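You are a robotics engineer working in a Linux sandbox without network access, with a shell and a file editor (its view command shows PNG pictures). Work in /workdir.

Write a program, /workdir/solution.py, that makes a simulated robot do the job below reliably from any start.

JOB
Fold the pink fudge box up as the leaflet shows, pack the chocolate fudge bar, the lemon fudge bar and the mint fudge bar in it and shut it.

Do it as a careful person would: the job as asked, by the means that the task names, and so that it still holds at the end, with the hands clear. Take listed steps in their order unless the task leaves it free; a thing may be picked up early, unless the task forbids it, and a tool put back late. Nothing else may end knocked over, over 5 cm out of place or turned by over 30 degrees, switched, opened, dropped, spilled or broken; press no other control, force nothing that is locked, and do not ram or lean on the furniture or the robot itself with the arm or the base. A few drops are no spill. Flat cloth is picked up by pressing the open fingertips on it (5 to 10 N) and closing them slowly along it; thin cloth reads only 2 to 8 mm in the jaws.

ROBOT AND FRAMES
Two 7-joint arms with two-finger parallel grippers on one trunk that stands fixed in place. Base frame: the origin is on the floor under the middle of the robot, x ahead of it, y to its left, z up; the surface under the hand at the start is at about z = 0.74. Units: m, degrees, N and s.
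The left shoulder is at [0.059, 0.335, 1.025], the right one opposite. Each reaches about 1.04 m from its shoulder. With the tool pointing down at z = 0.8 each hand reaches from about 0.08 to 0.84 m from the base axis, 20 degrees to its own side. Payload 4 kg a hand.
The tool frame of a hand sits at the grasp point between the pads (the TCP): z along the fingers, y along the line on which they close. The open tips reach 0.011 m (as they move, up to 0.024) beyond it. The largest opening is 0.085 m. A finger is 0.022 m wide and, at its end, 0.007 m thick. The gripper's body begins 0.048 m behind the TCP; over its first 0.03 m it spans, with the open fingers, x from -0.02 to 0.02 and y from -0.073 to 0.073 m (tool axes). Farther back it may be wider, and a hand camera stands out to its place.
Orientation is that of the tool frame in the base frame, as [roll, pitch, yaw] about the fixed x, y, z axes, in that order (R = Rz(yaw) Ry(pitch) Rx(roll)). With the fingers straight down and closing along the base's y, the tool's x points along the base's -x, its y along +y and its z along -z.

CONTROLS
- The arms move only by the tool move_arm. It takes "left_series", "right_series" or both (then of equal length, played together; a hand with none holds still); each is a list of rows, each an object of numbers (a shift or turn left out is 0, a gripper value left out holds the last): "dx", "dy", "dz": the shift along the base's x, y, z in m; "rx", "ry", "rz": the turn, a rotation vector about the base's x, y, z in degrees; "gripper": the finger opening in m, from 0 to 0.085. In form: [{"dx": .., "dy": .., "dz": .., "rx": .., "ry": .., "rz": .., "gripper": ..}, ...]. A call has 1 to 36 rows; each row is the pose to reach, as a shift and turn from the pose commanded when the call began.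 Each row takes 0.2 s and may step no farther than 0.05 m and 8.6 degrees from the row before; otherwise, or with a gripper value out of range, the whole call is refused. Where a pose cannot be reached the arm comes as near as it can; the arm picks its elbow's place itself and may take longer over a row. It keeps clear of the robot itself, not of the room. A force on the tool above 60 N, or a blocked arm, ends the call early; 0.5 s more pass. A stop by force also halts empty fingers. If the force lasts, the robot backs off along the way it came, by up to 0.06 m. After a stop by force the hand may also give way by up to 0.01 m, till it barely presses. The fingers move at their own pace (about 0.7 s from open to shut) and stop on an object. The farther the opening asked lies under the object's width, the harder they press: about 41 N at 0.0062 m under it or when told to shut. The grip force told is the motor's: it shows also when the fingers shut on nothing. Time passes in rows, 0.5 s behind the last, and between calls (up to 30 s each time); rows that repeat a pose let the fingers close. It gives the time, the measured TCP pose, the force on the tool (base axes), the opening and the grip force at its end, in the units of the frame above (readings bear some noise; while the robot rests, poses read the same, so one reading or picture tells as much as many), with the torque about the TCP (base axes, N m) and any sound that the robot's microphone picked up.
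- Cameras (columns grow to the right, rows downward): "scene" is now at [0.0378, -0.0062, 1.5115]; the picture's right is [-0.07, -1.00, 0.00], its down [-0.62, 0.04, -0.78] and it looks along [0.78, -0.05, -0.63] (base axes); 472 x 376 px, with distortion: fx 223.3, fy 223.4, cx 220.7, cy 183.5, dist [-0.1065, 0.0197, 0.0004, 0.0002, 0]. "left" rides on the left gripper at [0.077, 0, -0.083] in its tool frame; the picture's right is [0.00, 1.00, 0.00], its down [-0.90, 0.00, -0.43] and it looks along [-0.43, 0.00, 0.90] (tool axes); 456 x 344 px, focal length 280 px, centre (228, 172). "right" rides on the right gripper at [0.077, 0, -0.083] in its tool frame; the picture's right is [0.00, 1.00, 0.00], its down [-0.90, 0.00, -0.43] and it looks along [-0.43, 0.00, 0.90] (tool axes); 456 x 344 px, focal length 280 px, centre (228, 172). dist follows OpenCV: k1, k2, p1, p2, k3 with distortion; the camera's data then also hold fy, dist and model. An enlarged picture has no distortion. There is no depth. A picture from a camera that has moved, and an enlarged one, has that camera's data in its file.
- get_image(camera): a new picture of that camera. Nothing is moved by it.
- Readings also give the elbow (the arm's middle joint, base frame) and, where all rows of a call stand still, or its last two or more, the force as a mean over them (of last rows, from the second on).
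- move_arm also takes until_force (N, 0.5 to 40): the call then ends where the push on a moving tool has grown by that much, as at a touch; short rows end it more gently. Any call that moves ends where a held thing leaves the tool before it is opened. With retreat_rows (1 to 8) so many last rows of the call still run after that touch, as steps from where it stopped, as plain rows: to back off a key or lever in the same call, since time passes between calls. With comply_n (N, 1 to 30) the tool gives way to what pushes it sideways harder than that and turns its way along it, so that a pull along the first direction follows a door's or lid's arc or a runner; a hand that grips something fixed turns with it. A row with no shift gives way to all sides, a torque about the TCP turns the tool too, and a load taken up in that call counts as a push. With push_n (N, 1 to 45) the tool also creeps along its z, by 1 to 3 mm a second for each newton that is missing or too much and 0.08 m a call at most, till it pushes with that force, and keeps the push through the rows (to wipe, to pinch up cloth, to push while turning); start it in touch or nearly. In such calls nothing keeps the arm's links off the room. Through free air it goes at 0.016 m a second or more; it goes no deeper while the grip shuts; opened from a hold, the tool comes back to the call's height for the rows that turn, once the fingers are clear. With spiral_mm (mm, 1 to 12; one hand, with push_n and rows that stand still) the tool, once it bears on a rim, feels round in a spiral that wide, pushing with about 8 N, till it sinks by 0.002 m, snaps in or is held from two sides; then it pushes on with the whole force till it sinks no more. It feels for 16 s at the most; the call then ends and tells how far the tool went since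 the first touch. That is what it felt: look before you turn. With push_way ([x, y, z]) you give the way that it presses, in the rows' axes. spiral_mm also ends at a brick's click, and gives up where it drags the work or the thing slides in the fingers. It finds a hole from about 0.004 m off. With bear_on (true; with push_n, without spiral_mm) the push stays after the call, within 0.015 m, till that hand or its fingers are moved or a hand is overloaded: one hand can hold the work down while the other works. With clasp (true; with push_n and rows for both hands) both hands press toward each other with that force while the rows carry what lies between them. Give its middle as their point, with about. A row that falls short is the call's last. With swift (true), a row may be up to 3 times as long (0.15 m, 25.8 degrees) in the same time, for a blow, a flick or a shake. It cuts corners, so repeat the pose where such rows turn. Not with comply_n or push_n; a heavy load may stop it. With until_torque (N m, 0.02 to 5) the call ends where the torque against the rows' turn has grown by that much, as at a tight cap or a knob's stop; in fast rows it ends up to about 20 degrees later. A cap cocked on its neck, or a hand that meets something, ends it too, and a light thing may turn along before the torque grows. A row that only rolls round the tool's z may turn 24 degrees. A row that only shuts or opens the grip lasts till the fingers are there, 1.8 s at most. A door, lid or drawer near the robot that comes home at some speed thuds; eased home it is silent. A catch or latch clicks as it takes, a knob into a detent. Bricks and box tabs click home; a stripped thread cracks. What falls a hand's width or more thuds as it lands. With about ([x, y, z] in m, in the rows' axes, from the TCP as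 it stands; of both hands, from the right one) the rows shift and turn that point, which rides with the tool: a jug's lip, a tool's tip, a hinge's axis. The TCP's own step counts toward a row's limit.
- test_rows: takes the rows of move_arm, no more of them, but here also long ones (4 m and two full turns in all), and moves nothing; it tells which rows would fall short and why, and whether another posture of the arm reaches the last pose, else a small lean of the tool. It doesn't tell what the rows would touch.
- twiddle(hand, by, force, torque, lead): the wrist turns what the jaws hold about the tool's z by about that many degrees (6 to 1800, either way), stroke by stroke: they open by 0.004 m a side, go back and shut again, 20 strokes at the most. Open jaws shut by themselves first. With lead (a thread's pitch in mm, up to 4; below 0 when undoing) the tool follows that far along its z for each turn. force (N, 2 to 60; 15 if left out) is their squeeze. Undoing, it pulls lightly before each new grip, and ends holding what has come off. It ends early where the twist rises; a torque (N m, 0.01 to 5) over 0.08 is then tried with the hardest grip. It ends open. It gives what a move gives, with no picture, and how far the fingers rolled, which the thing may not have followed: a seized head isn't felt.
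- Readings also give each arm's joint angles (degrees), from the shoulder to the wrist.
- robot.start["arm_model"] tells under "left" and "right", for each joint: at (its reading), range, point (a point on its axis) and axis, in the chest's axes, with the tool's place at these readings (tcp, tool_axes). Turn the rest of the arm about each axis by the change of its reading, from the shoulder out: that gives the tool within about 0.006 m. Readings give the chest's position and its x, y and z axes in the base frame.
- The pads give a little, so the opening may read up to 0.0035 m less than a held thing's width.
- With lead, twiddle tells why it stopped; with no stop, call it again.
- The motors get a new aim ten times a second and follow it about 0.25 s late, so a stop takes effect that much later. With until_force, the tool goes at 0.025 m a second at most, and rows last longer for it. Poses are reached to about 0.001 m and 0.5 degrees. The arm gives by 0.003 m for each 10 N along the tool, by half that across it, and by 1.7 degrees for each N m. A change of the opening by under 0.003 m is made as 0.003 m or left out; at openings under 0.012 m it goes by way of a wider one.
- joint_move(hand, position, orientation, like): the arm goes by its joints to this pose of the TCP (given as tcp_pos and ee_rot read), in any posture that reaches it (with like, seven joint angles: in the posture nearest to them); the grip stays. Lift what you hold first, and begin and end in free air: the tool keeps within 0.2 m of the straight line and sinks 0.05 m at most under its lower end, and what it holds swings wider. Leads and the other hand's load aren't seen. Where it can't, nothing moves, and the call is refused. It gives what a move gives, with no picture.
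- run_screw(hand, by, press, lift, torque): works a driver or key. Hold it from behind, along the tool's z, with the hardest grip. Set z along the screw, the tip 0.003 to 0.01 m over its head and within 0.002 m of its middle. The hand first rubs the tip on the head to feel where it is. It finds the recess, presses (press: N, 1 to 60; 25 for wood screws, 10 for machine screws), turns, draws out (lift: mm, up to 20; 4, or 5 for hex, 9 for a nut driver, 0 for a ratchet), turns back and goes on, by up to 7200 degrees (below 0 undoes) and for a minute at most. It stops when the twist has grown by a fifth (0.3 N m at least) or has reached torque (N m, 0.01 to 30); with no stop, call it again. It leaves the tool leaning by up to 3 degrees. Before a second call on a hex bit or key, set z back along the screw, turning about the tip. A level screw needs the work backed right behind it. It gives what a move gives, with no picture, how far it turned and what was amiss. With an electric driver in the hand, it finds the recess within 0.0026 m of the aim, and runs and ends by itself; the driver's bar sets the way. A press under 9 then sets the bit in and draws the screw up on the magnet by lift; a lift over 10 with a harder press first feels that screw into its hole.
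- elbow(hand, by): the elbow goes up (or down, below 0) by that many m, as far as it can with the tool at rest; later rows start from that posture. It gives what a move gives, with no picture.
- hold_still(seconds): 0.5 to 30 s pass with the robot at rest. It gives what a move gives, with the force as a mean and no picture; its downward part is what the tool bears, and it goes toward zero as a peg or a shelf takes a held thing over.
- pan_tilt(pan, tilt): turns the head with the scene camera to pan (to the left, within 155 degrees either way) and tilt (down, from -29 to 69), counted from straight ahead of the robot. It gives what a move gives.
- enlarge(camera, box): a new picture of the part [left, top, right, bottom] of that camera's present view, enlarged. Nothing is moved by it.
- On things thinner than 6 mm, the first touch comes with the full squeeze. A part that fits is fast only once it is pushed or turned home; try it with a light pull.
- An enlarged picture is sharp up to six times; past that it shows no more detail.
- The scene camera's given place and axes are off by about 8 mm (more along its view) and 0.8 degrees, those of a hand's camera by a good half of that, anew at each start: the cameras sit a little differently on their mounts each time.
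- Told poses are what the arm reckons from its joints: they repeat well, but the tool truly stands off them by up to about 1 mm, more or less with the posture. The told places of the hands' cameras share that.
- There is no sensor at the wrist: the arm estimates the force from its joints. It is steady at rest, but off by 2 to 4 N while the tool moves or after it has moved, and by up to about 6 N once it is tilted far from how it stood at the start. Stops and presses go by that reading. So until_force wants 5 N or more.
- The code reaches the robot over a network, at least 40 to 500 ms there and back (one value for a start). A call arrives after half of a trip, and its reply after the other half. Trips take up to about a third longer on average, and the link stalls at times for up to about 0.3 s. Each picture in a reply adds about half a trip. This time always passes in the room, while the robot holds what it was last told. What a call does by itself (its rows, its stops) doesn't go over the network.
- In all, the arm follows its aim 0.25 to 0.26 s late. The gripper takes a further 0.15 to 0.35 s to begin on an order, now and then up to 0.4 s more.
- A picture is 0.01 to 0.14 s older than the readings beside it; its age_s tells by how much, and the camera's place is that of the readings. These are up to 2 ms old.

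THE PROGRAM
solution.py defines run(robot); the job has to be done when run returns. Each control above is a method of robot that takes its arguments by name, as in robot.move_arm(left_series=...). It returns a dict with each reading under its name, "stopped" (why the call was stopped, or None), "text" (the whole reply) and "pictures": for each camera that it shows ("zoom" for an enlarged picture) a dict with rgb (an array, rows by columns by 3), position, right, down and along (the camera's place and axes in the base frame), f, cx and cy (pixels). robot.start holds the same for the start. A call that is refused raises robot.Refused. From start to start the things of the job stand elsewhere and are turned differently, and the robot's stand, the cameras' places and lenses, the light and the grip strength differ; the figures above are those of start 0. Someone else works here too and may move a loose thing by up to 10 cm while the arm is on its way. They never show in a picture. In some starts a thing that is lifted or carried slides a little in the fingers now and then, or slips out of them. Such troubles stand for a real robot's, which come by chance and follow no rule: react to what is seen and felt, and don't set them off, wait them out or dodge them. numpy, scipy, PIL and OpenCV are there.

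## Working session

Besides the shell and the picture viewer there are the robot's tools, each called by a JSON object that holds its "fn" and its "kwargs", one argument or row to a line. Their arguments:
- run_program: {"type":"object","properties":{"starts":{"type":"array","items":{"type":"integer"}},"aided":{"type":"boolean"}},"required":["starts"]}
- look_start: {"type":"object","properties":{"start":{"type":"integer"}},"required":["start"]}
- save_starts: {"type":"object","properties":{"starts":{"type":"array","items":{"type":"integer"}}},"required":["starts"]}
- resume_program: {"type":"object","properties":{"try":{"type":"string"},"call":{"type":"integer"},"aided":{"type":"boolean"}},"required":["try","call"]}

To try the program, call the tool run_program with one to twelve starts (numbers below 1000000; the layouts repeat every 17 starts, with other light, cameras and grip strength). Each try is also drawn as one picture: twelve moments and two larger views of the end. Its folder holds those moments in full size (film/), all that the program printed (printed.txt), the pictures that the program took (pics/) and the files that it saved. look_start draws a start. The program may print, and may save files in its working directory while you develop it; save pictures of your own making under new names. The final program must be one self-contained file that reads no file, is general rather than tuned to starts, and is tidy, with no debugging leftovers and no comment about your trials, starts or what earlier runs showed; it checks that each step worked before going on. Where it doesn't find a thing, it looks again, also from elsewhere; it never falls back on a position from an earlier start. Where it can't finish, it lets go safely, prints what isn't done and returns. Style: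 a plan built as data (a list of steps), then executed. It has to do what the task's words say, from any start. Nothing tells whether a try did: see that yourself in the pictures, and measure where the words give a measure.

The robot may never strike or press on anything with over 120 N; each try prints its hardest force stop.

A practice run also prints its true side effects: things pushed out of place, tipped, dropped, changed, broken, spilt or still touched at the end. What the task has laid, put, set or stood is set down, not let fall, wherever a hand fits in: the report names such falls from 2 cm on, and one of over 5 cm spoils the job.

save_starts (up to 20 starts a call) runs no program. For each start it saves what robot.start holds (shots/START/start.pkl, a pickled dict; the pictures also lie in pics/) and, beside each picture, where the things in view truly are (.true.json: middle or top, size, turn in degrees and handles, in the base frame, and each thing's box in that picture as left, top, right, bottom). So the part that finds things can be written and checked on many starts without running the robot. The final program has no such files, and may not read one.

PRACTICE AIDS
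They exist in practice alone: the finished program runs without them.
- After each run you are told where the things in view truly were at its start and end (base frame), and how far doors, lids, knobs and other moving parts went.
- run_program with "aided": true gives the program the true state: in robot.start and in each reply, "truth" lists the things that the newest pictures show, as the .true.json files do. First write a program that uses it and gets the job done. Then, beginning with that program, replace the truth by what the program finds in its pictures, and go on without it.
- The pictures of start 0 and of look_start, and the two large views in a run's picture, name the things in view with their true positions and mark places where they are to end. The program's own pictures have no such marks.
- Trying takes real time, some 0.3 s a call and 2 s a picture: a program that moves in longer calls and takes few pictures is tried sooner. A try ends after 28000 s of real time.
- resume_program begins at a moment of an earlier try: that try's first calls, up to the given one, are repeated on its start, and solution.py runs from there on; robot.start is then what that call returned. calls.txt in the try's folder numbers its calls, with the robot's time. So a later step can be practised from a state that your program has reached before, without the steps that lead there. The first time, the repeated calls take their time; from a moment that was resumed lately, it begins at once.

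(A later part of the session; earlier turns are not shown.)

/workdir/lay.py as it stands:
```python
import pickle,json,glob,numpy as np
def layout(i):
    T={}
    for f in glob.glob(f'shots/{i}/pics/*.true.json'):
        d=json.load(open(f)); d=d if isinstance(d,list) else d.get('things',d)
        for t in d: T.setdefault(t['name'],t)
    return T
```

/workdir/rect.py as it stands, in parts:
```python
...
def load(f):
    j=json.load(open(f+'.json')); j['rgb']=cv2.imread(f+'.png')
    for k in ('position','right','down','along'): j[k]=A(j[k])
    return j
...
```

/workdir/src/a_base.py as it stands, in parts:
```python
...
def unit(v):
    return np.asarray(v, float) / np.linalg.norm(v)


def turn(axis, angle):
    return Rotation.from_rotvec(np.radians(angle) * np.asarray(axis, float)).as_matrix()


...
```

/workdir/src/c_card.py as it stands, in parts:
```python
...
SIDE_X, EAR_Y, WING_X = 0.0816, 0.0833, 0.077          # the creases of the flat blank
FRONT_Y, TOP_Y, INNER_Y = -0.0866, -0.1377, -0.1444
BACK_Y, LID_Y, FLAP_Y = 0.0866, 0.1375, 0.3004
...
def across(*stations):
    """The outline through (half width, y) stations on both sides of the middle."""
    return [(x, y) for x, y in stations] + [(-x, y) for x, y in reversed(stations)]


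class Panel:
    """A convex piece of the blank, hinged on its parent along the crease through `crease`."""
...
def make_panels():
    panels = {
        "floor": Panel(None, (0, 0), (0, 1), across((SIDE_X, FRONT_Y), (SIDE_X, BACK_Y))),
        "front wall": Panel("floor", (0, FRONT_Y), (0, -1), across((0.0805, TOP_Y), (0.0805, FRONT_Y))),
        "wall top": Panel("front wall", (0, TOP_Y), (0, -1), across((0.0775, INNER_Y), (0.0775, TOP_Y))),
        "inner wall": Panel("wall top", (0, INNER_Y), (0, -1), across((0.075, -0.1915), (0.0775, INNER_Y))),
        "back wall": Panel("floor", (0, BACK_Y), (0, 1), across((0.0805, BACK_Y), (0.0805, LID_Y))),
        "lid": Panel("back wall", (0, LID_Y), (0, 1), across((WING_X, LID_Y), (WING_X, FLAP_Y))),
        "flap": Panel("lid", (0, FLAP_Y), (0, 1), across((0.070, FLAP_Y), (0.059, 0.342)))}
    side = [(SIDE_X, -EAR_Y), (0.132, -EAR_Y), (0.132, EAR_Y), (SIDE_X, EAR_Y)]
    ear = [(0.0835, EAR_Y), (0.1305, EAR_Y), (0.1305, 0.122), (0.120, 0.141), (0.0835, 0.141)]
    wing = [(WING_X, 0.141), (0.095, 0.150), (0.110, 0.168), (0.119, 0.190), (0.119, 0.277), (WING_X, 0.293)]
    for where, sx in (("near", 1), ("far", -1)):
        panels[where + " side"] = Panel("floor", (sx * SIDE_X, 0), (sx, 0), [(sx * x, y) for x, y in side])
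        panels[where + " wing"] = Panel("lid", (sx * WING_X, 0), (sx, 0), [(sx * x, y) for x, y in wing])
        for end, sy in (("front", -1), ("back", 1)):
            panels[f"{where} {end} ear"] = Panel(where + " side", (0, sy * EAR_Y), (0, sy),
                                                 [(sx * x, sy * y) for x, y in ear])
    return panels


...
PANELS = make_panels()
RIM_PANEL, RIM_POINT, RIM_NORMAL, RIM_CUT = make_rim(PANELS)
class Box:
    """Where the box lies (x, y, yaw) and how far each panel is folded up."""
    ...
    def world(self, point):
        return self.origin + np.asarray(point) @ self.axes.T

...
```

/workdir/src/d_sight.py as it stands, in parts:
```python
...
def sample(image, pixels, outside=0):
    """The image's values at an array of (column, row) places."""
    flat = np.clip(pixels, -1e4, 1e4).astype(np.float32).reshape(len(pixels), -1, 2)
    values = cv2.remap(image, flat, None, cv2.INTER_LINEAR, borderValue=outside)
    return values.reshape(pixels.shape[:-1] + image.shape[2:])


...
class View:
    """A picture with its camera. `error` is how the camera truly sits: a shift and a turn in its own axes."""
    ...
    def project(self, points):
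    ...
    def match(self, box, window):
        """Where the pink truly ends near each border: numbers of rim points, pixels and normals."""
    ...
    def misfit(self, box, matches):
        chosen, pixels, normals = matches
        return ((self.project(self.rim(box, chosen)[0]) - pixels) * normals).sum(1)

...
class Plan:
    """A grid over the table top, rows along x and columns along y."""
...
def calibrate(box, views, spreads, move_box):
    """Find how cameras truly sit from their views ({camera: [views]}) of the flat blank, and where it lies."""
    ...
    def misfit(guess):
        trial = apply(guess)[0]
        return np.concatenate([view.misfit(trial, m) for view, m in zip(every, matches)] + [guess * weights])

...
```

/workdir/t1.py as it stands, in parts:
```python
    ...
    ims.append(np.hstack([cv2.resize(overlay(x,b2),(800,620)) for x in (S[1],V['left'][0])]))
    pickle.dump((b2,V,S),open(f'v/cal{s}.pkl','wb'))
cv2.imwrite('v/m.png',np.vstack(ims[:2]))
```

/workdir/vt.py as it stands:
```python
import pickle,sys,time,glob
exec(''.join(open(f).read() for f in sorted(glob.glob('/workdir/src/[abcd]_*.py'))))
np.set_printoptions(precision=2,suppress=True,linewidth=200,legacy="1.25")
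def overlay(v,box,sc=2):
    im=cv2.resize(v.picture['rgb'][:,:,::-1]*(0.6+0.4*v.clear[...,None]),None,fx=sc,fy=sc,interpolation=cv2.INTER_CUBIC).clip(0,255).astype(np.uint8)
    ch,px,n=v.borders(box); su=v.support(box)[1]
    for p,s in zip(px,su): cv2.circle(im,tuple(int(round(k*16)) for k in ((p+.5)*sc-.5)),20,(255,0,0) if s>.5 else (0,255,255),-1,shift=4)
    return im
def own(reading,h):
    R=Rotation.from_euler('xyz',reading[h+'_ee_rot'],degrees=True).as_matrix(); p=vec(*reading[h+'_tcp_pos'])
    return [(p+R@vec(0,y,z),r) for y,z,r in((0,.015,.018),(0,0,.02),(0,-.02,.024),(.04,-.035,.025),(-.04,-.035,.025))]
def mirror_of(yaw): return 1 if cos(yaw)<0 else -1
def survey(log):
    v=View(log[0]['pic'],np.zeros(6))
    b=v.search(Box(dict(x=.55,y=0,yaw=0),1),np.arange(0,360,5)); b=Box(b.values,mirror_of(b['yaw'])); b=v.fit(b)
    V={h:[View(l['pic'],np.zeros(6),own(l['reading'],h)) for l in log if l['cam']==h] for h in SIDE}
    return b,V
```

View /workdir/v/m.png

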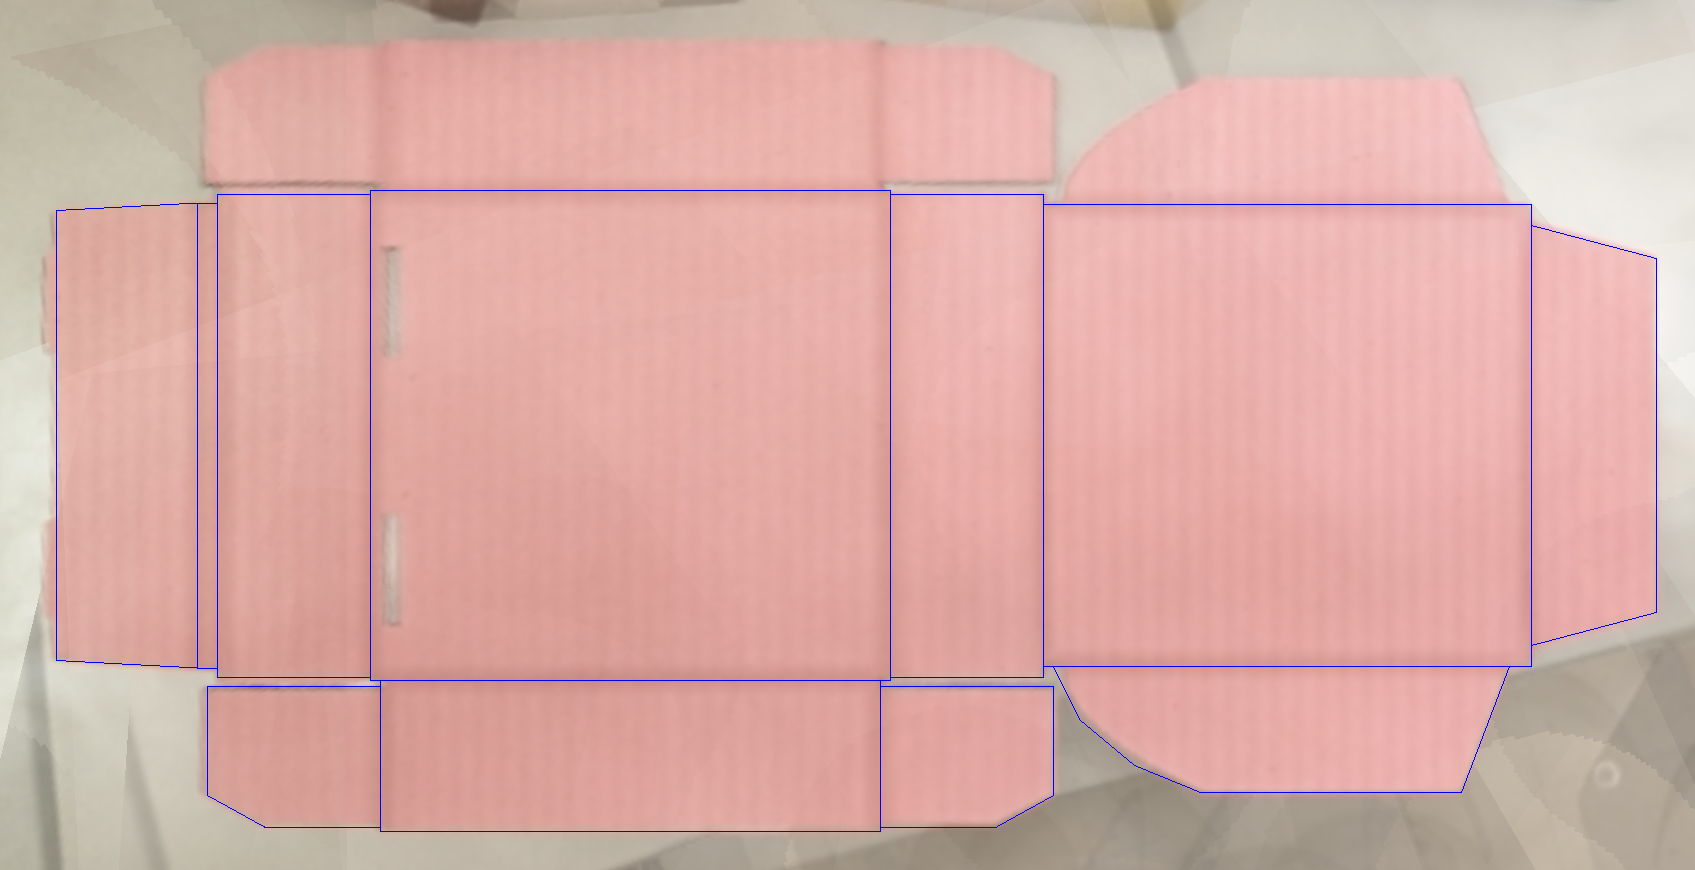

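```bash
cd /workdir; python3 - <<'E'
s=open('src/c_card.py').read()
s=s.replace("across((0.0805, TOP_Y), (0.0805, FRONT_Y))","across((0.083, TOP_Y), (0.083, FRONT_Y))").replace("across((0.0805, BACK_Y), (0.0805, LID_Y))","across((0.083, BACK_Y), (0.083, LID_Y))")
s=s.replace("[(WING_X, 0.141), (0.095, 0.150), (0.110, 0.168), (0.119, 0.190), (0.119, 0.277), (WING_X, 0.293)]","[(WING_X, 0.1445), (0.088, 0.147), (0.100, 0.1575), (0.111, 0.173), (0.119, 0.190), (0.119, 0.277),\n            (WING_X, 0.292)]\n    tab = [(0.028, -0.1955), (0.060, -0.1955), (0.061, -0.192), (0.027, -0.192)]")
s=s.replace("(0.075, -0.1915)","(0.075, -0.192)")
s=s.replace("""        for end, sy in (("front", -1)""","""        panels[where + " tab"] = Panel("inner wall", (0, -0.192), (0, -1), [(sx * x, y) for x, y in tab])
        for end, sy in (("front", -1)""")
open('src/c_card.py','w').write(s)
E
python3 t1.py | cut -c1-170
cat > t3.py <<'E'
from vt import *
import collections
D=collections.defaultdict(list); names=list(PANELS)
for s in (4,7,8):
    b,V,S=pickle.load(open(f'v/cal{s}.pkl','rb'))
    for v in V['left']+V['right']:
        m=v.match(b,5); r=v.misfit(b,m); P,o,u=v.rim(b,m[0]); g=((v.project(P+.001*o)-v.project(P))*m[2]).sum(1)
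        for i,e,oo,pp in zip(m[0],-r/g,o,P):
            n=RIM_NORMAL[i]; q=RIM_POINT[i]; sx=1 if q[0]>=0 else -1
            D[(names[RIM_PANEL[i]].replace('near ','').replace('far ',''),round(n[0]*sx,2)+0,round(n[1],2)+0)].append((e,unit(pp-v.eye)@oo))
for k,e in sorted(D.items()):
    e=np.array(e); a=e[e[:,1]<0,0]; c=e[e[:,1]>=0,0]
    print(k,len(e),round(np.median(e[:,0]),2),'toward',len(a) and round(np.median(a),2),'away',len(c) and round(np.median(c),2))
E
python3 t3.py
```

```text
4 [0.607, 0.24, 0.741] 165.0 rough [0.6216, 0.2525, 166.4767] 0.1681210994720459
['left'] [0.6052, 0.2391, 164.9689] {'left': array([ 3.31, -1.13, 11.31,  0.2 ,  0.05,  0.03])} [0.24, 0.32, 0.17]
['right'] [0.6061, 0.2383, 164.863] {'right': array([ 0.29,  1.22, -0.82,  0.38, -1.18, -0.11])} [0.23, 0.27, 0.31]
['left', 'right'] [0.6052, 0.2388, 165.066] {'left': array([ 3.31, -1.87, 10.88,  0.11,  0.08, -0.07]), 'right': array([-0.23,  1.31, -0.79,  0.39, -1.09, -0.3 ])} [0.29,
[ 0.1   5.74 15.69 -0.9   0.44  1.24] [0.24, 0.31] 2.250770330429077
after [0.5816, 0.2391, 168.007] [0.583, 0.241, 0.741] 168.0 0.9957043
7 [0.537, 0.165, 0.741] 21.0 rough [0.5588, 0.167, 19.7568] 0.16640448570251465
['left'] [0.5374, 0.1645, 21.1203] {'left': array([ 2.39,  1.21,  3.79,  0.06, -0.19, -0.26])} [0.23, 0.36, 0.19]
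['right'] [0.5377, 0.1617, 20.3648] {'right': array([ 1.09, -5.  , -3.51,  0.27, -0.01,  0.27])} [0.42, 0.28, 0.34]
['left', 'right'] [0.537, 0.1627, 20.4325] {'left': array([ 4.1 ,  2.9 ,  4.39,  0.29, -0.46,  0.41]), 'right': array([ 1.43, -5.72, -2.68,  0.17, -0.09,  0.05])} [0.31, 
[-0.17 11.8   1.33 -0.38  0.09 -0.68] [0.22, 0.23] 2.0875966548919678
after [0.5136, 0.1594, 21.9028] [0.513, 0.161, 0.741] 22.0 0.9961379
8 [0.602, 0.224, 0.741] 175.0 rough [0.6107, 0.2478, 176.1348] 0.16617178916931152
['left'] [0.6014, 0.2233, 174.2986] {'left': array([ 0.68,  0.43, -7.87, -0.17,  0.11,  0.18])} [0.26, 0.31, 0.14]
['right'] [0.6021, 0.2222, 174.3652] {'right': array([-1.31,  0.92,  5.56,  0.11, -0.22,  0.39])} [0.25, 0.3, 0.4]
['left', 'right'] [0.6014, 0.2228, 174.4938] {'left': array([-0.16, -1.21, -8.43, -0.39,  0.26,  0.05]), 'right': array([-2.08,  1.28,  5.79,  0.16, -0.1 ,  0.22])} [0.2,
[ 7.62  4.73  4.83 -0.54  0.79  1.3 ] [0.24, 0.32] 2.2155778408050537
after [0.5784, 0.2225, 177.4055] [0.579, 0.224, 0.742] 178.0 0.996551
('back ear', 0.0, 1.0) 135 0.51 toward 0.56 away 0.49
('back ear', 0.88, 0.48) 69 -0.27 toward -0.01 away -0.28
('back ear', 1.0, 0.0) 129 -0.45 toward 0 away -0.45
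('back wall', 0.0, 1.0) 23 0.95 toward 0.99 away 0.95
('flap', 0.0, 1.0) 132 -0.22 toward -0.03 away -0.29
('flap', 0.97, 0.26) 93 1.1 toward 0.62 away 1.11
('front ear', 0.0, -1.0) 58 1.3 toward 1.6 away 1.08
('front ear', 0.88, -0.48) 35 0.14 toward 0.01 away 0.19
('front ear', 1.0, 0.0) 78 -0.4 toward 0 away -0.4
('inner wall', 0.0, -1.0) 90 1.22 toward 0.93 away 2.08
('inner wall', 1.0, -0.05) 60 0.6 toward 0.16 away 0.62
('lid', 0.0, 1.0) 15 0.26 toward 0.41 away 0.11
('lid', 1.0, 0.0) 37 0.16 toward 0 away 0.16
('side', 1.0, 0.0) 519 -0.06 toward 0 away -0.06
('tab', 0.0, -1.0) 29 -0.36 toward 0.07 away -0.4
('wing', 0.22, -0.98) 12 0.64 toward 0.77 away 0.59
('wing', 0.34, 0.94) 99 0.35 toward 0.39 away 0.34
('wing', 0.66, -0.75) 46 0.31 toward 0.58 away 0.27
('wing', 0.82, -0.58) 43 -0.21 toward -0.64 away -0.18
('wing', 0.9, -0.43) 37 -0.28 toward -0.66 away -0.27
('wing', 1.0, 0.0) 257 0.21 toward 0 away 0.21
```

```bash
cd /workdir; python3 - <<'E'
s=open('src/c_card.py').read()
s=s.replace("[(0.0835, EAR_Y), (0.1305, EAR_Y), (0.1305, 0.122), (0.120, 0.141), (0.0835, 0.141)]","[(0.0838, EAR_Y), (0.130, EAR_Y), (0.130, 0.1228), (0.1196, 0.1418), (0.0838, 0.1418)]")
s=s.replace("across((0.070, FLAP_Y), (0.059, 0.342))","across((0.071, FLAP_Y), (0.060, 0.342))")
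s=s.replace("across((0.075, -0.192), (0.0775, INNER_Y))","across((0.0755, -0.1927), (0.078, INNER_Y))").replace("across((0.0775, INNER_Y), (0.0775, TOP_Y))","across((0.078, INNER_Y), (0.078, TOP_Y))")
s=s.replace("[(0.028, -0.1955), (0.060, -0.1955), (0.061, -0.192), (0.027, -0.192)]","[(0.028, -0.195), (0.060, -0.195), (0.061, -0.1927), (0.027, -0.1927)]").replace("(0, -0.192)","(0, -0.1927)")
s=s.replace("(WING_X, 0.1445), (0.088, 0.147), (0.100, 0.1575)","(WING_X, 0.144), (0.088, 0.1467), (0.100, 0.1575)").replace("(WING_X, 0.292)","(WING_X, 0.2925)")
open('src/c_card.py','w').write(s)
E
python3 t1.py | grep -v "left', 'right" | cut -c1-150; python3 t3.py | cut -c1-45
```

```text
4 [0.607, 0.24, 0.741] 165.0 rough [0.6217, 0.2527, 166.4583] 0.1658632755279541
['left'] [0.6053, 0.2393, 165.0029] {'left': array([ 3.74, -1.64, 11.17,  0.13,  0.  , -0.02])} [0.22, 0.21, 0.19]
['right'] [0.6063, 0.2386, 164.8203] {'right': array([-0.55,  0.91, -0.8 ,  0.32, -1.06, -0.07])} [0.14, 0.14, 0.24]
[ 1.87  5.44 15.75 -0.93  0.32  1.3 ] [0.16, 0.18] 2.158169746398926
after [0.5817, 0.2393, 167.9722] [0.583, 0.241, 0.741] 168.0 0.99600273
7 [0.537, 0.165, 0.741] 21.0 rough [0.5589, 0.167, 19.7788] 0.1568143367767334
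['left'] [0.5375, 0.1643, 21.0314] {'left': array([ 1.86,  0.95,  3.66,  0.03, -0.13, -0.15])} [0.17, 0.17, 0.16]
['right'] [0.537, 0.1622, 20.5247] {'right': array([ 2.47, -3.44, -2.86,  0.53, -0.21,  0.08])} [0.26, 0.21, 0.17]
[-0.53  8.69 -0.49 -0.56  0.13 -0.74] [0.15, 0.17] 1.972646951675415
after [0.5137, 0.1594, 21.9131] [0.513, 0.161, 0.741] 22.0 0.9961867
8 [0.602, 0.224, 0.741] 175.0 rough [0.6108, 0.2479, 176.1137] 0.15833830833435059
['left'] [0.6013, 0.2239, 174.4556] {'left': array([ 0.49,  0.58, -7.81, -0.14,  0.15,  0.03])} [0.12, 0.18, 0.12]
['right'] [0.6012, 0.2228, 174.5587] {'right': array([-1.99,  2.06,  5.84,  0.29, -0.1 ,  0.22])} [0.15, 0.17, 0.23]
[ 9.42  3.48  4.45 -0.62  0.68  1.34] [0.16, 0.2] 2.010009288787842
after [0.5784, 0.2227, 177.3933] [0.579, 0.224, 0.742] 178.0 0.99652195
('back ear', 0.0, 1.0) 131 0.03 toward 0.13 a
('back ear', 0.88, 0.48) 69 -0.13 toward 0.05
('back ear', 1.0, 0.0) 129 -0.06 toward 0 awa
('back wall', 0.0, 1.0) 23 1.18 toward 1.36 a
('flap', 0.0, 1.0) 137 -0.03 toward 0.09 away
('flap', 0.97, 0.26) 92 0.22 toward -0.1 away
('front ear', 0.0, -1.0) 58 0.46 toward 0.95 
('front ear', 0.88, -0.48) 34 0.27 toward 0.3
('front ear', 1.0, 0.0) 78 0.04 toward 0 away
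('inner wall', 0.0, -1.0) 87 0.6 toward 0.38 
('inner wall', 1.0, -0.05) 60 0.05 toward -0.
('lid', 0.0, 1.0) 15 0.46 toward 0.58 away 0.
('lid', 1.0, 0.0) 37 0.25 toward 0 away 0.25
('side', 1.0, 0.0) 519 -0.09 toward 0 away -0
('tab', 0.0, -1.0) 29 0.43 toward 0.69 away 0
('wing', 0.35, 0.94) 99 0.28 toward 0.27 away
('wing', 0.67, -0.74) 46 -0.05 toward 0.21 aw
('wing', 0.82, -0.58) 43 -0.33 toward -0.62 a
('wing', 0.9, -0.43) 37 -0.38 toward -0.57 aw
('wing', 1.0, 0.0) 257 0.23 toward 0 away 0.2
```

```bash
cd /workdir
cat > t4.py <<'E'
from vt import *
from lay import layout
def shot(i):
    st=pickle.load(open(f'shots/{i}/start.pkl','rb')); T=layout(i); t=T['pink fudge box']
    b=Box(dict(x=t['centre'][0],y=t['centre'][1],yaw=t['yaw']),mirror_of(t['yaw']))
    v=View(st['pictures']['scene'],np.zeros(6)); _,E=calibrate(b,{'scene':[v]},(0.008,0.8),False)
    return st,T,b,v
if __name__=='__main__':
  ims=[]
  for i in range(17):
    st,T,b,v=shot(i); P=Plan(0.01); g=sample(v.rgb,v.project(P.points[25:55,35:95])).reshape(-1,3); g=g[sample(v.pink,v.project(P.points[25:55,35:95])).ravel()<.3]
    tab=np.median(g,0); o=f'{i} {tab.round()}'
    for n in('chocolate','lemon','mint'):
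        t=T[n+' fudge bar']; c=vec(*t['centre'])+.013*Z; d=turn(Z,t['yaw'])@X
        q=sample(v.rgb,v.project(np.array([c+.04*d,c-.04*d]))).mean(0)/tab
        o+=f' {n[:2]} {np.log([q[0]/q[1],q[2]/q[1],q[1]])}'
    q=sample(v.rgb,v.project(b.world(vec(0,0,0))[None]))[0]/tab; o+=f' pink {np.log([q[0]/q[1],q[2]/q[1],q[1]])}'
    print(o)
E
python3 t4.py
python3 - <<'E'
import cv2,numpy as np
im=cv2.imread('/workdir/runs/042_start16/t.png')[:,:,::-1].astype(float); tab=np.median(im[20:60,20:200].reshape(-1,3),0)
for n,(u,v) in dict(choc=(195,158),choc2=(175,250),chocside=(172,275),lem=(255,158),mint=(320,165),pinkfloor=(145,200),wall=(240,120),label=(165,225)).items():
    q=im[v-2:v+3,u-2:u+3].mean((0,1))/tab; print(n,np.log([q[0]/q[1],q[2]/q[1],q[1]]).round(2))
E
```

```text
0 [170. 160. 145.] ch [ 0.2  -0.17 -0.92] le [ 0.01 -0.45  0.25] mi [ 0.01 -0.04 -0.94] pink [0.17 0.07 0.07]
1 [142. 140. 123.] ch [ 0.27 -0.23 -0.79] le [ 0.08 -0.58  0.35] mi [-0.22 -0.21  0.32] pink [0.3  0.07 0.02]
2 [143. 136. 120.] ch [ 0.26 -0.21 -0.72] le [ 0.08 -0.62  0.34] mi [-0.23 -0.24  0.29] pink [0.29 0.07 0.09]
3 [132. 128. 126.] ch [ 0.26 -0.18 -0.61] le [ 0.05 -0.46 -0.03] mi [ 0.02 -0.01 -0.17] pink [0.28 0.07 0.15]
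4 [197. 187. 176.] ch [ 0.26 -0.18 -0.76] le [ 0.   -0.41  0.25] mi [-0.18 -0.17  0.23] pink [0.16 0.08 0.09]
5 [155. 143. 132.] ch [ 0.3  -0.19 -0.73] le [ 0.1  -0.61  0.06] mi [-0.24 -0.23  0.33] pink [0.3  0.07 0.05]
6 [155. 149. 140.] ch [ 0.25 -0.21 -0.76] le [ 0.06 -0.58  0.33] mi [-0.16 -0.15 -0.07] pink [0.25 0.08 0.06]
7 [185. 184. 161.] ch [ 0.26 -0.2  -0.79] le [-0.01 -0.33  0.24] mi [-0.14 -0.09  0.25] pink [0.14 0.09 0.06]
8 [145. 150. 142.] ch [ 0.22 -0.13 -0.69] le [ 0.05 -0.5   0.32] mi [-0.16 -0.17 -0.75] pink [0.25 0.09 0.05]
9 [166. 153. 136.] ch [ 0.27 -0.22 -0.81] le [ 0.05 -0.58  0.32] mi [-0.2  -0.19  0.34] pink [0.26 0.08 0.05]
10 [208. 193. 170.] ch [ 0.25 -0.19 -0.75] le [-0.05 -0.29  0.25] mi [-0.16 -0.13  0.23] pink [0.11 0.09 0.09]
11 [176. 159. 135.] ch [ 0.28 -0.2  -0.75] le [ 0.02 -0.56  0.35] mi [-0.18 -0.27 -0.22] pink [0.26 0.08 0.1 ]
12 [205. 198. 178.] ch [ 0.29 -0.19 -0.81] le [-0.01 -0.31  0.21] mi [-0.13 -0.11  0.2 ] pink [0.13 0.08 0.08]
13 [186. 159. 134.] ch [ 0.26 -0.24 -0.81] le [-0.   -0.46  0.27] mi [-0.2  -0.18  0.27] pink [0.19 0.06 0.04]
14 [171. 151. 133.] ch [ 0.24 -0.21 -0.77] le [ 0.02 -0.51  0.28] mi [-0.18 -0.17  0.29] pink [0.2  0.07 0.07]
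15 [140. 137. 128.] ch [ 0.29 -0.22 -0.74] le [ 0.08 -0.63  0.37] mi [-0.24 -0.23  0.36] pink [0.28 0.08 0.12]
16 [157. 135. 117.] ch [ 0.25 -0.18 -0.73] le [ 0.04 -0.52  0.35] mi [-0.21 -0.2   0.33] pink [0.25 0.08 0.1 ]
choc [ 0.23 -0.17 -0.76]
choc2 [ 0.22 -0.15 -0.75]
chocside [ 0.4   0.04 -1.27]
lem [ 0.02 -0.52  0.21]
mint [-0.21 -0.22  0.14]
pinkfloor [ 0.3   0.07 -0.6 ]
wall [ 0.44 -0.03 -1.01]
label [ 0.07 -0.07 -0.26]
```

```bash
cd /workdir; ls; wc -l src/* lib.py dev.py vt.py
```

```text
__pycache__
dev.py
lay.py
lib.py
mont.py
pics
plan.py
rect.py
runs
shots
solution.py
src
start0
t1.py
t2.py
t3.py
t4.py
v
vt.py
   49 src/a_base.py
  167 src/b_hands.py
  120 src/c_card.py
  192 src/d_sight.py
  159 lib.py
  206 dev.py
   17 vt.py
  910 total
```

```bash
cd /workdir; cat src/a_base.py src/b_hands.py
```

```text
"""Fold the pink fudge box as its leaflet shows, pack the three fudge bars in it and shut it.

Box frame: the origin lies on the table under the middle of the box's floor, x points to the side
wall that is nearer to the robot, y from the front wall to the lid, z up. The "front" hand is the
one on the front wall's side of the box, the "back" hand the one on the lid's side.
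Lengths are in m, angles in degrees, forces in N.
"""
import re
from collections import namedtuple

import cv2
import numpy as np
from scipy.optimize import least_squares
from scipy.spatial.transform import Rotation

X, Y, Z = np.eye(3)


class Trouble(Exception):
    """A step could not be carried out as planned."""


def sin(angle):
    return np.sin(np.radians(angle))


def cos(angle):
    return np.cos(np.radians(angle))


def vec(*parts):
    return np.array(parts, float)


def unit(v):
    return np.asarray(v, float) / np.linalg.norm(v)


def turn(axis, angle):
    return Rotation.from_rotvec(np.radians(angle) * np.asarray(axis, float)).as_matrix()


def wrap(angle, period=360):
    return (angle + period / 2) % period - period / 2


def span(first, last, step):
    """Evenly spaced values from first to last, at most step apart."""
    return np.linspace(first, last, int(np.ceil(abs(last - first) / step)) + 1)


# ------------------------------------------------------------------ moving the hands

Pose = namedtuple("Pose", "at axes grip")
SIDE = {"left": 1, "right": -1}
DOWN = np.diag([1.0, -1.0, -1.0])   # fingers down, hand camera ahead
HALF_FINGER = 0.011
WRIST = 0.31                        # from the TCP back to the wrist's bend


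def fingertips(grip):
    """How far the fingertips reach beyond the TCP at this opening."""
    return 0.011 + 0.922 * (np.sqrt(0.05715 ** 2 - (grip / 2 - 0.0049) ** 2) - 0.04304)


def tool_axes(along, camera):
    z = unit(along)
    x = unit(camera - z * (z @ camera))
    return np.c_[x, np.cross(z, x), z]


def lean_and_roll(axes):
    """An orientation as a lean from straight down (rotation vector) and a roll from DOWN."""
    pivot = np.cross(-Z, axes[:, 2])
    lean = pivot / max(np.linalg.norm(pivot), 1e-9) * np.degrees(np.arccos(np.clip(-axes[2, 2], -1, 1)))
    upright = turn(lean, -1) @ axes
    return lean, np.degrees(np.arctan2(upright[1, 0], upright[0, 0]))


def shifted(pose, by):
    return pose._replace(at=pose.at + by)


class Hands:
    """Moves the two hands along lists of poses and keeps the latest readings."""

    def __init__(self, robot):
        self.robot, self.reading = robot, robot.start
        self.heard = ""
        self.aim = {h: self.pose(h) for h in SIDE}
        self.bearing = set()
        self.shoulder = {h: self.joints(h)[1] for h in SIDE}

    def call(self, control, **args):
        reply = getattr(self.robot, control)(**args)
        if "left_tcp_pos" in reply:
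            self.reading = reply
        self.heard += " ".join(re.findall(r"heard:.*", reply["text"]))
        return reply

    def wait(self, seconds):
        self.call("hold_still", seconds=seconds)

    def pose(self, hand):
        axes = Rotation.from_euler("xyz", self.reading[hand + "_ee_rot"], degrees=True).as_matrix()
        return Pose(vec(*self.reading[hand + "_tcp_pos"]), axes, self.reading[hand + "_grip_width"])

    def tip(self, hand):
        pose = self.pose(hand)
        return pose.at + pose.axes[:, 2] * fingertips(pose.grip)

    def force(self, hand):
        return vec(*self.reading[hand + "_force"])

    def joints(self, hand):
        """A point on each of the arm's joint axes, as the arm now stands."""
        model = self.robot.start["arm_model"][hand]
        axes, origin = np.array(self.reading["chest axes"]).T, vec(*self.reading["chest position"])
        points = []
        for point, axis, then, now in zip(model["point"], model["axis"], model["at"],
                                          self.reading[hand + "_joint angles"]):
            points.append(origin + axes @ point)
            axes = axes @ turn(unit(axis), now - then)
            origin = points[-1] - axes @ point
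        return points

    def stretch(self, hand, pose):
        """The distance from shoulder to wrist that a pose takes."""
        return np.linalg.norm(pose.at - WRIST * pose.axes[:, 2] - self.shoulder[hand])

    def settle(self, hand):
        """Count further moves from where the hand truly is."""
        self.aim[hand] = self.pose(hand)._replace(grip=self.aim[hand].grip)

    def move(self, hand, path, step=0.04, **options):
        """Go through the poses in rows of at most step; tells whether a touch ended the move."""
        rows, last = [], self.aim[hand]
        for pose in path:
            spin = Rotation.from_matrix(pose.axes @ last.axes.T).as_rotvec(degrees=True)
            count = int(np.ceil(max(np.linalg.norm(pose.at - last.at) / step, np.linalg.norm(spin) / 8, 1) - 1e-6))
            rows += [Pose(last.at + (pose.at - last.at) * k / count, turn(spin, k / count) @ last.axes, pose.grip)
                     for k in range(1, count + 1)]
            last = pose
        while rows:
            batch = rows[:36]
            reply = self.call("move_arm", **{hand + "_series": [self.row(hand, p) for p in batch]}, **options)
            self.aim[hand] = batch[-1]
            stopped = reply["stopped"] or ""
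            if stopped or "push_n" in options:
                self.settle(hand)
            if "held thing" in stopped:
                done = int(re.search(r"row (\d+)", stopped).group(1))
                rows = self.rejoin(hand, rows[min(done, len(rows) - 1):])
            elif stopped and "until_force" in options:
                return True
            elif stopped:
                raise Trouble(f"the {hand} arm stopped: {stopped}")
            elif re.search("out of reach|short by", reply["text"]) and self.lag(hand) > 0.01:
                self.settle(hand)
                raise Trouble(f"the {hand} arm fell short")
            else:
                rows = rows[36:]
        return False

    def rejoin(self, hand, rows):
        """The rows, led in by a row halfway from where the hand stopped."""
        now, first = self.aim[hand], rows[0]
        spin = Rotation.from_matrix(first.axes @ now.axes.T).as_rotvec(degrees=True)
        return [Pose(now.at + (first.at - now.at) * k, turn(spin, k) @ now.axes, first.grip) for k in (1 / 3, 2 / 3)] + rows

    def lag(self, hand):
        return np.linalg.norm(self.pose(hand).at - self.aim[hand].at)

    def row(self, hand, pose):
        aim = self.aim[hand]
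        spin = Rotation.from_matrix(pose.axes @ aim.axes.T).as_rotvec(degrees=True)
        values = [*(pose.at - aim.at), *spin, np.clip(pose.grip, 0, 0.085)]
        return dict(zip(("dx", "dy", "dz", "rx", "ry", "rz", "gripper"), map(float, values)))

    def travel(self, hand, pose):
        """Go straight to a pose in free air, rolling the way that keeps the last joint in its range."""
        start = self.aim[hand]
        (lean0, roll0), (lean1, roll1) = lean_and_roll(start.axes), lean_and_roll(pose.axes)
        if abs(roll0) > 150:
            joint = self.reading[hand + "_joint angles"][6]
            roll0 = wrap(roll0 - 180) - 180 * SIDE[hand] * np.sign(joint)
        count = int(np.ceil(max(np.linalg.norm(pose.at - start.at) / 0.04,
                                (np.linalg.norm(lean1 - lean0) + abs(roll1 - roll0)) / 8, 1)))
        path = [Pose(start.at + (pose.at - start.at) * k,
                     turn(lean0 + (lean1 - lean0) * k, 1) @ turn(Z, roll0 + (roll1 - roll0) * k) @ DOWN, pose.grip)
                for k in np.arange(1, count + 1) / count]
        self.move(hand, path + [pose] * 2)
        self.settle(hand)

    def rise(self, hand, height):
        """Go straight up till the TCP is at least this high."""
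        aim = self.aim[hand]
        if hand in self.bearing:
            self.bearing.remove(hand)
            self.move(hand, [shifted(aim, 0.03 * Z)], step=0.006)
            self.move(hand, [shifted(aim, 0.07 * Z)] * 3)
            self.settle(hand)
        if self.aim[hand].at[2] < height - 0.002:
            self.move(hand, [shifted(self.aim[hand], (height - self.aim[hand].at[2]) * Z)])

    def bear(self, hand, force):
        """Press straight down and keep pressing while the other hand works."""
        self.bearing.add(hand)
        self.move(hand, [self.aim[hand]] * 8, push_n=force, push_way=[0, 0, -1], bear_on=True)

    def park(self, hand, aside=0.52):
        """Take the hand out to its own side, clear of the work and of the view."""
        home = Pose(vec(0.40, SIDE[hand] * aside, 1.02), DOWN, self.aim[hand].grip)
        if np.linalg.norm(self.aim[hand].at - home.at) > 0.01:
            self.rise(hand, 0.90)
            self.travel(hand, home)
```

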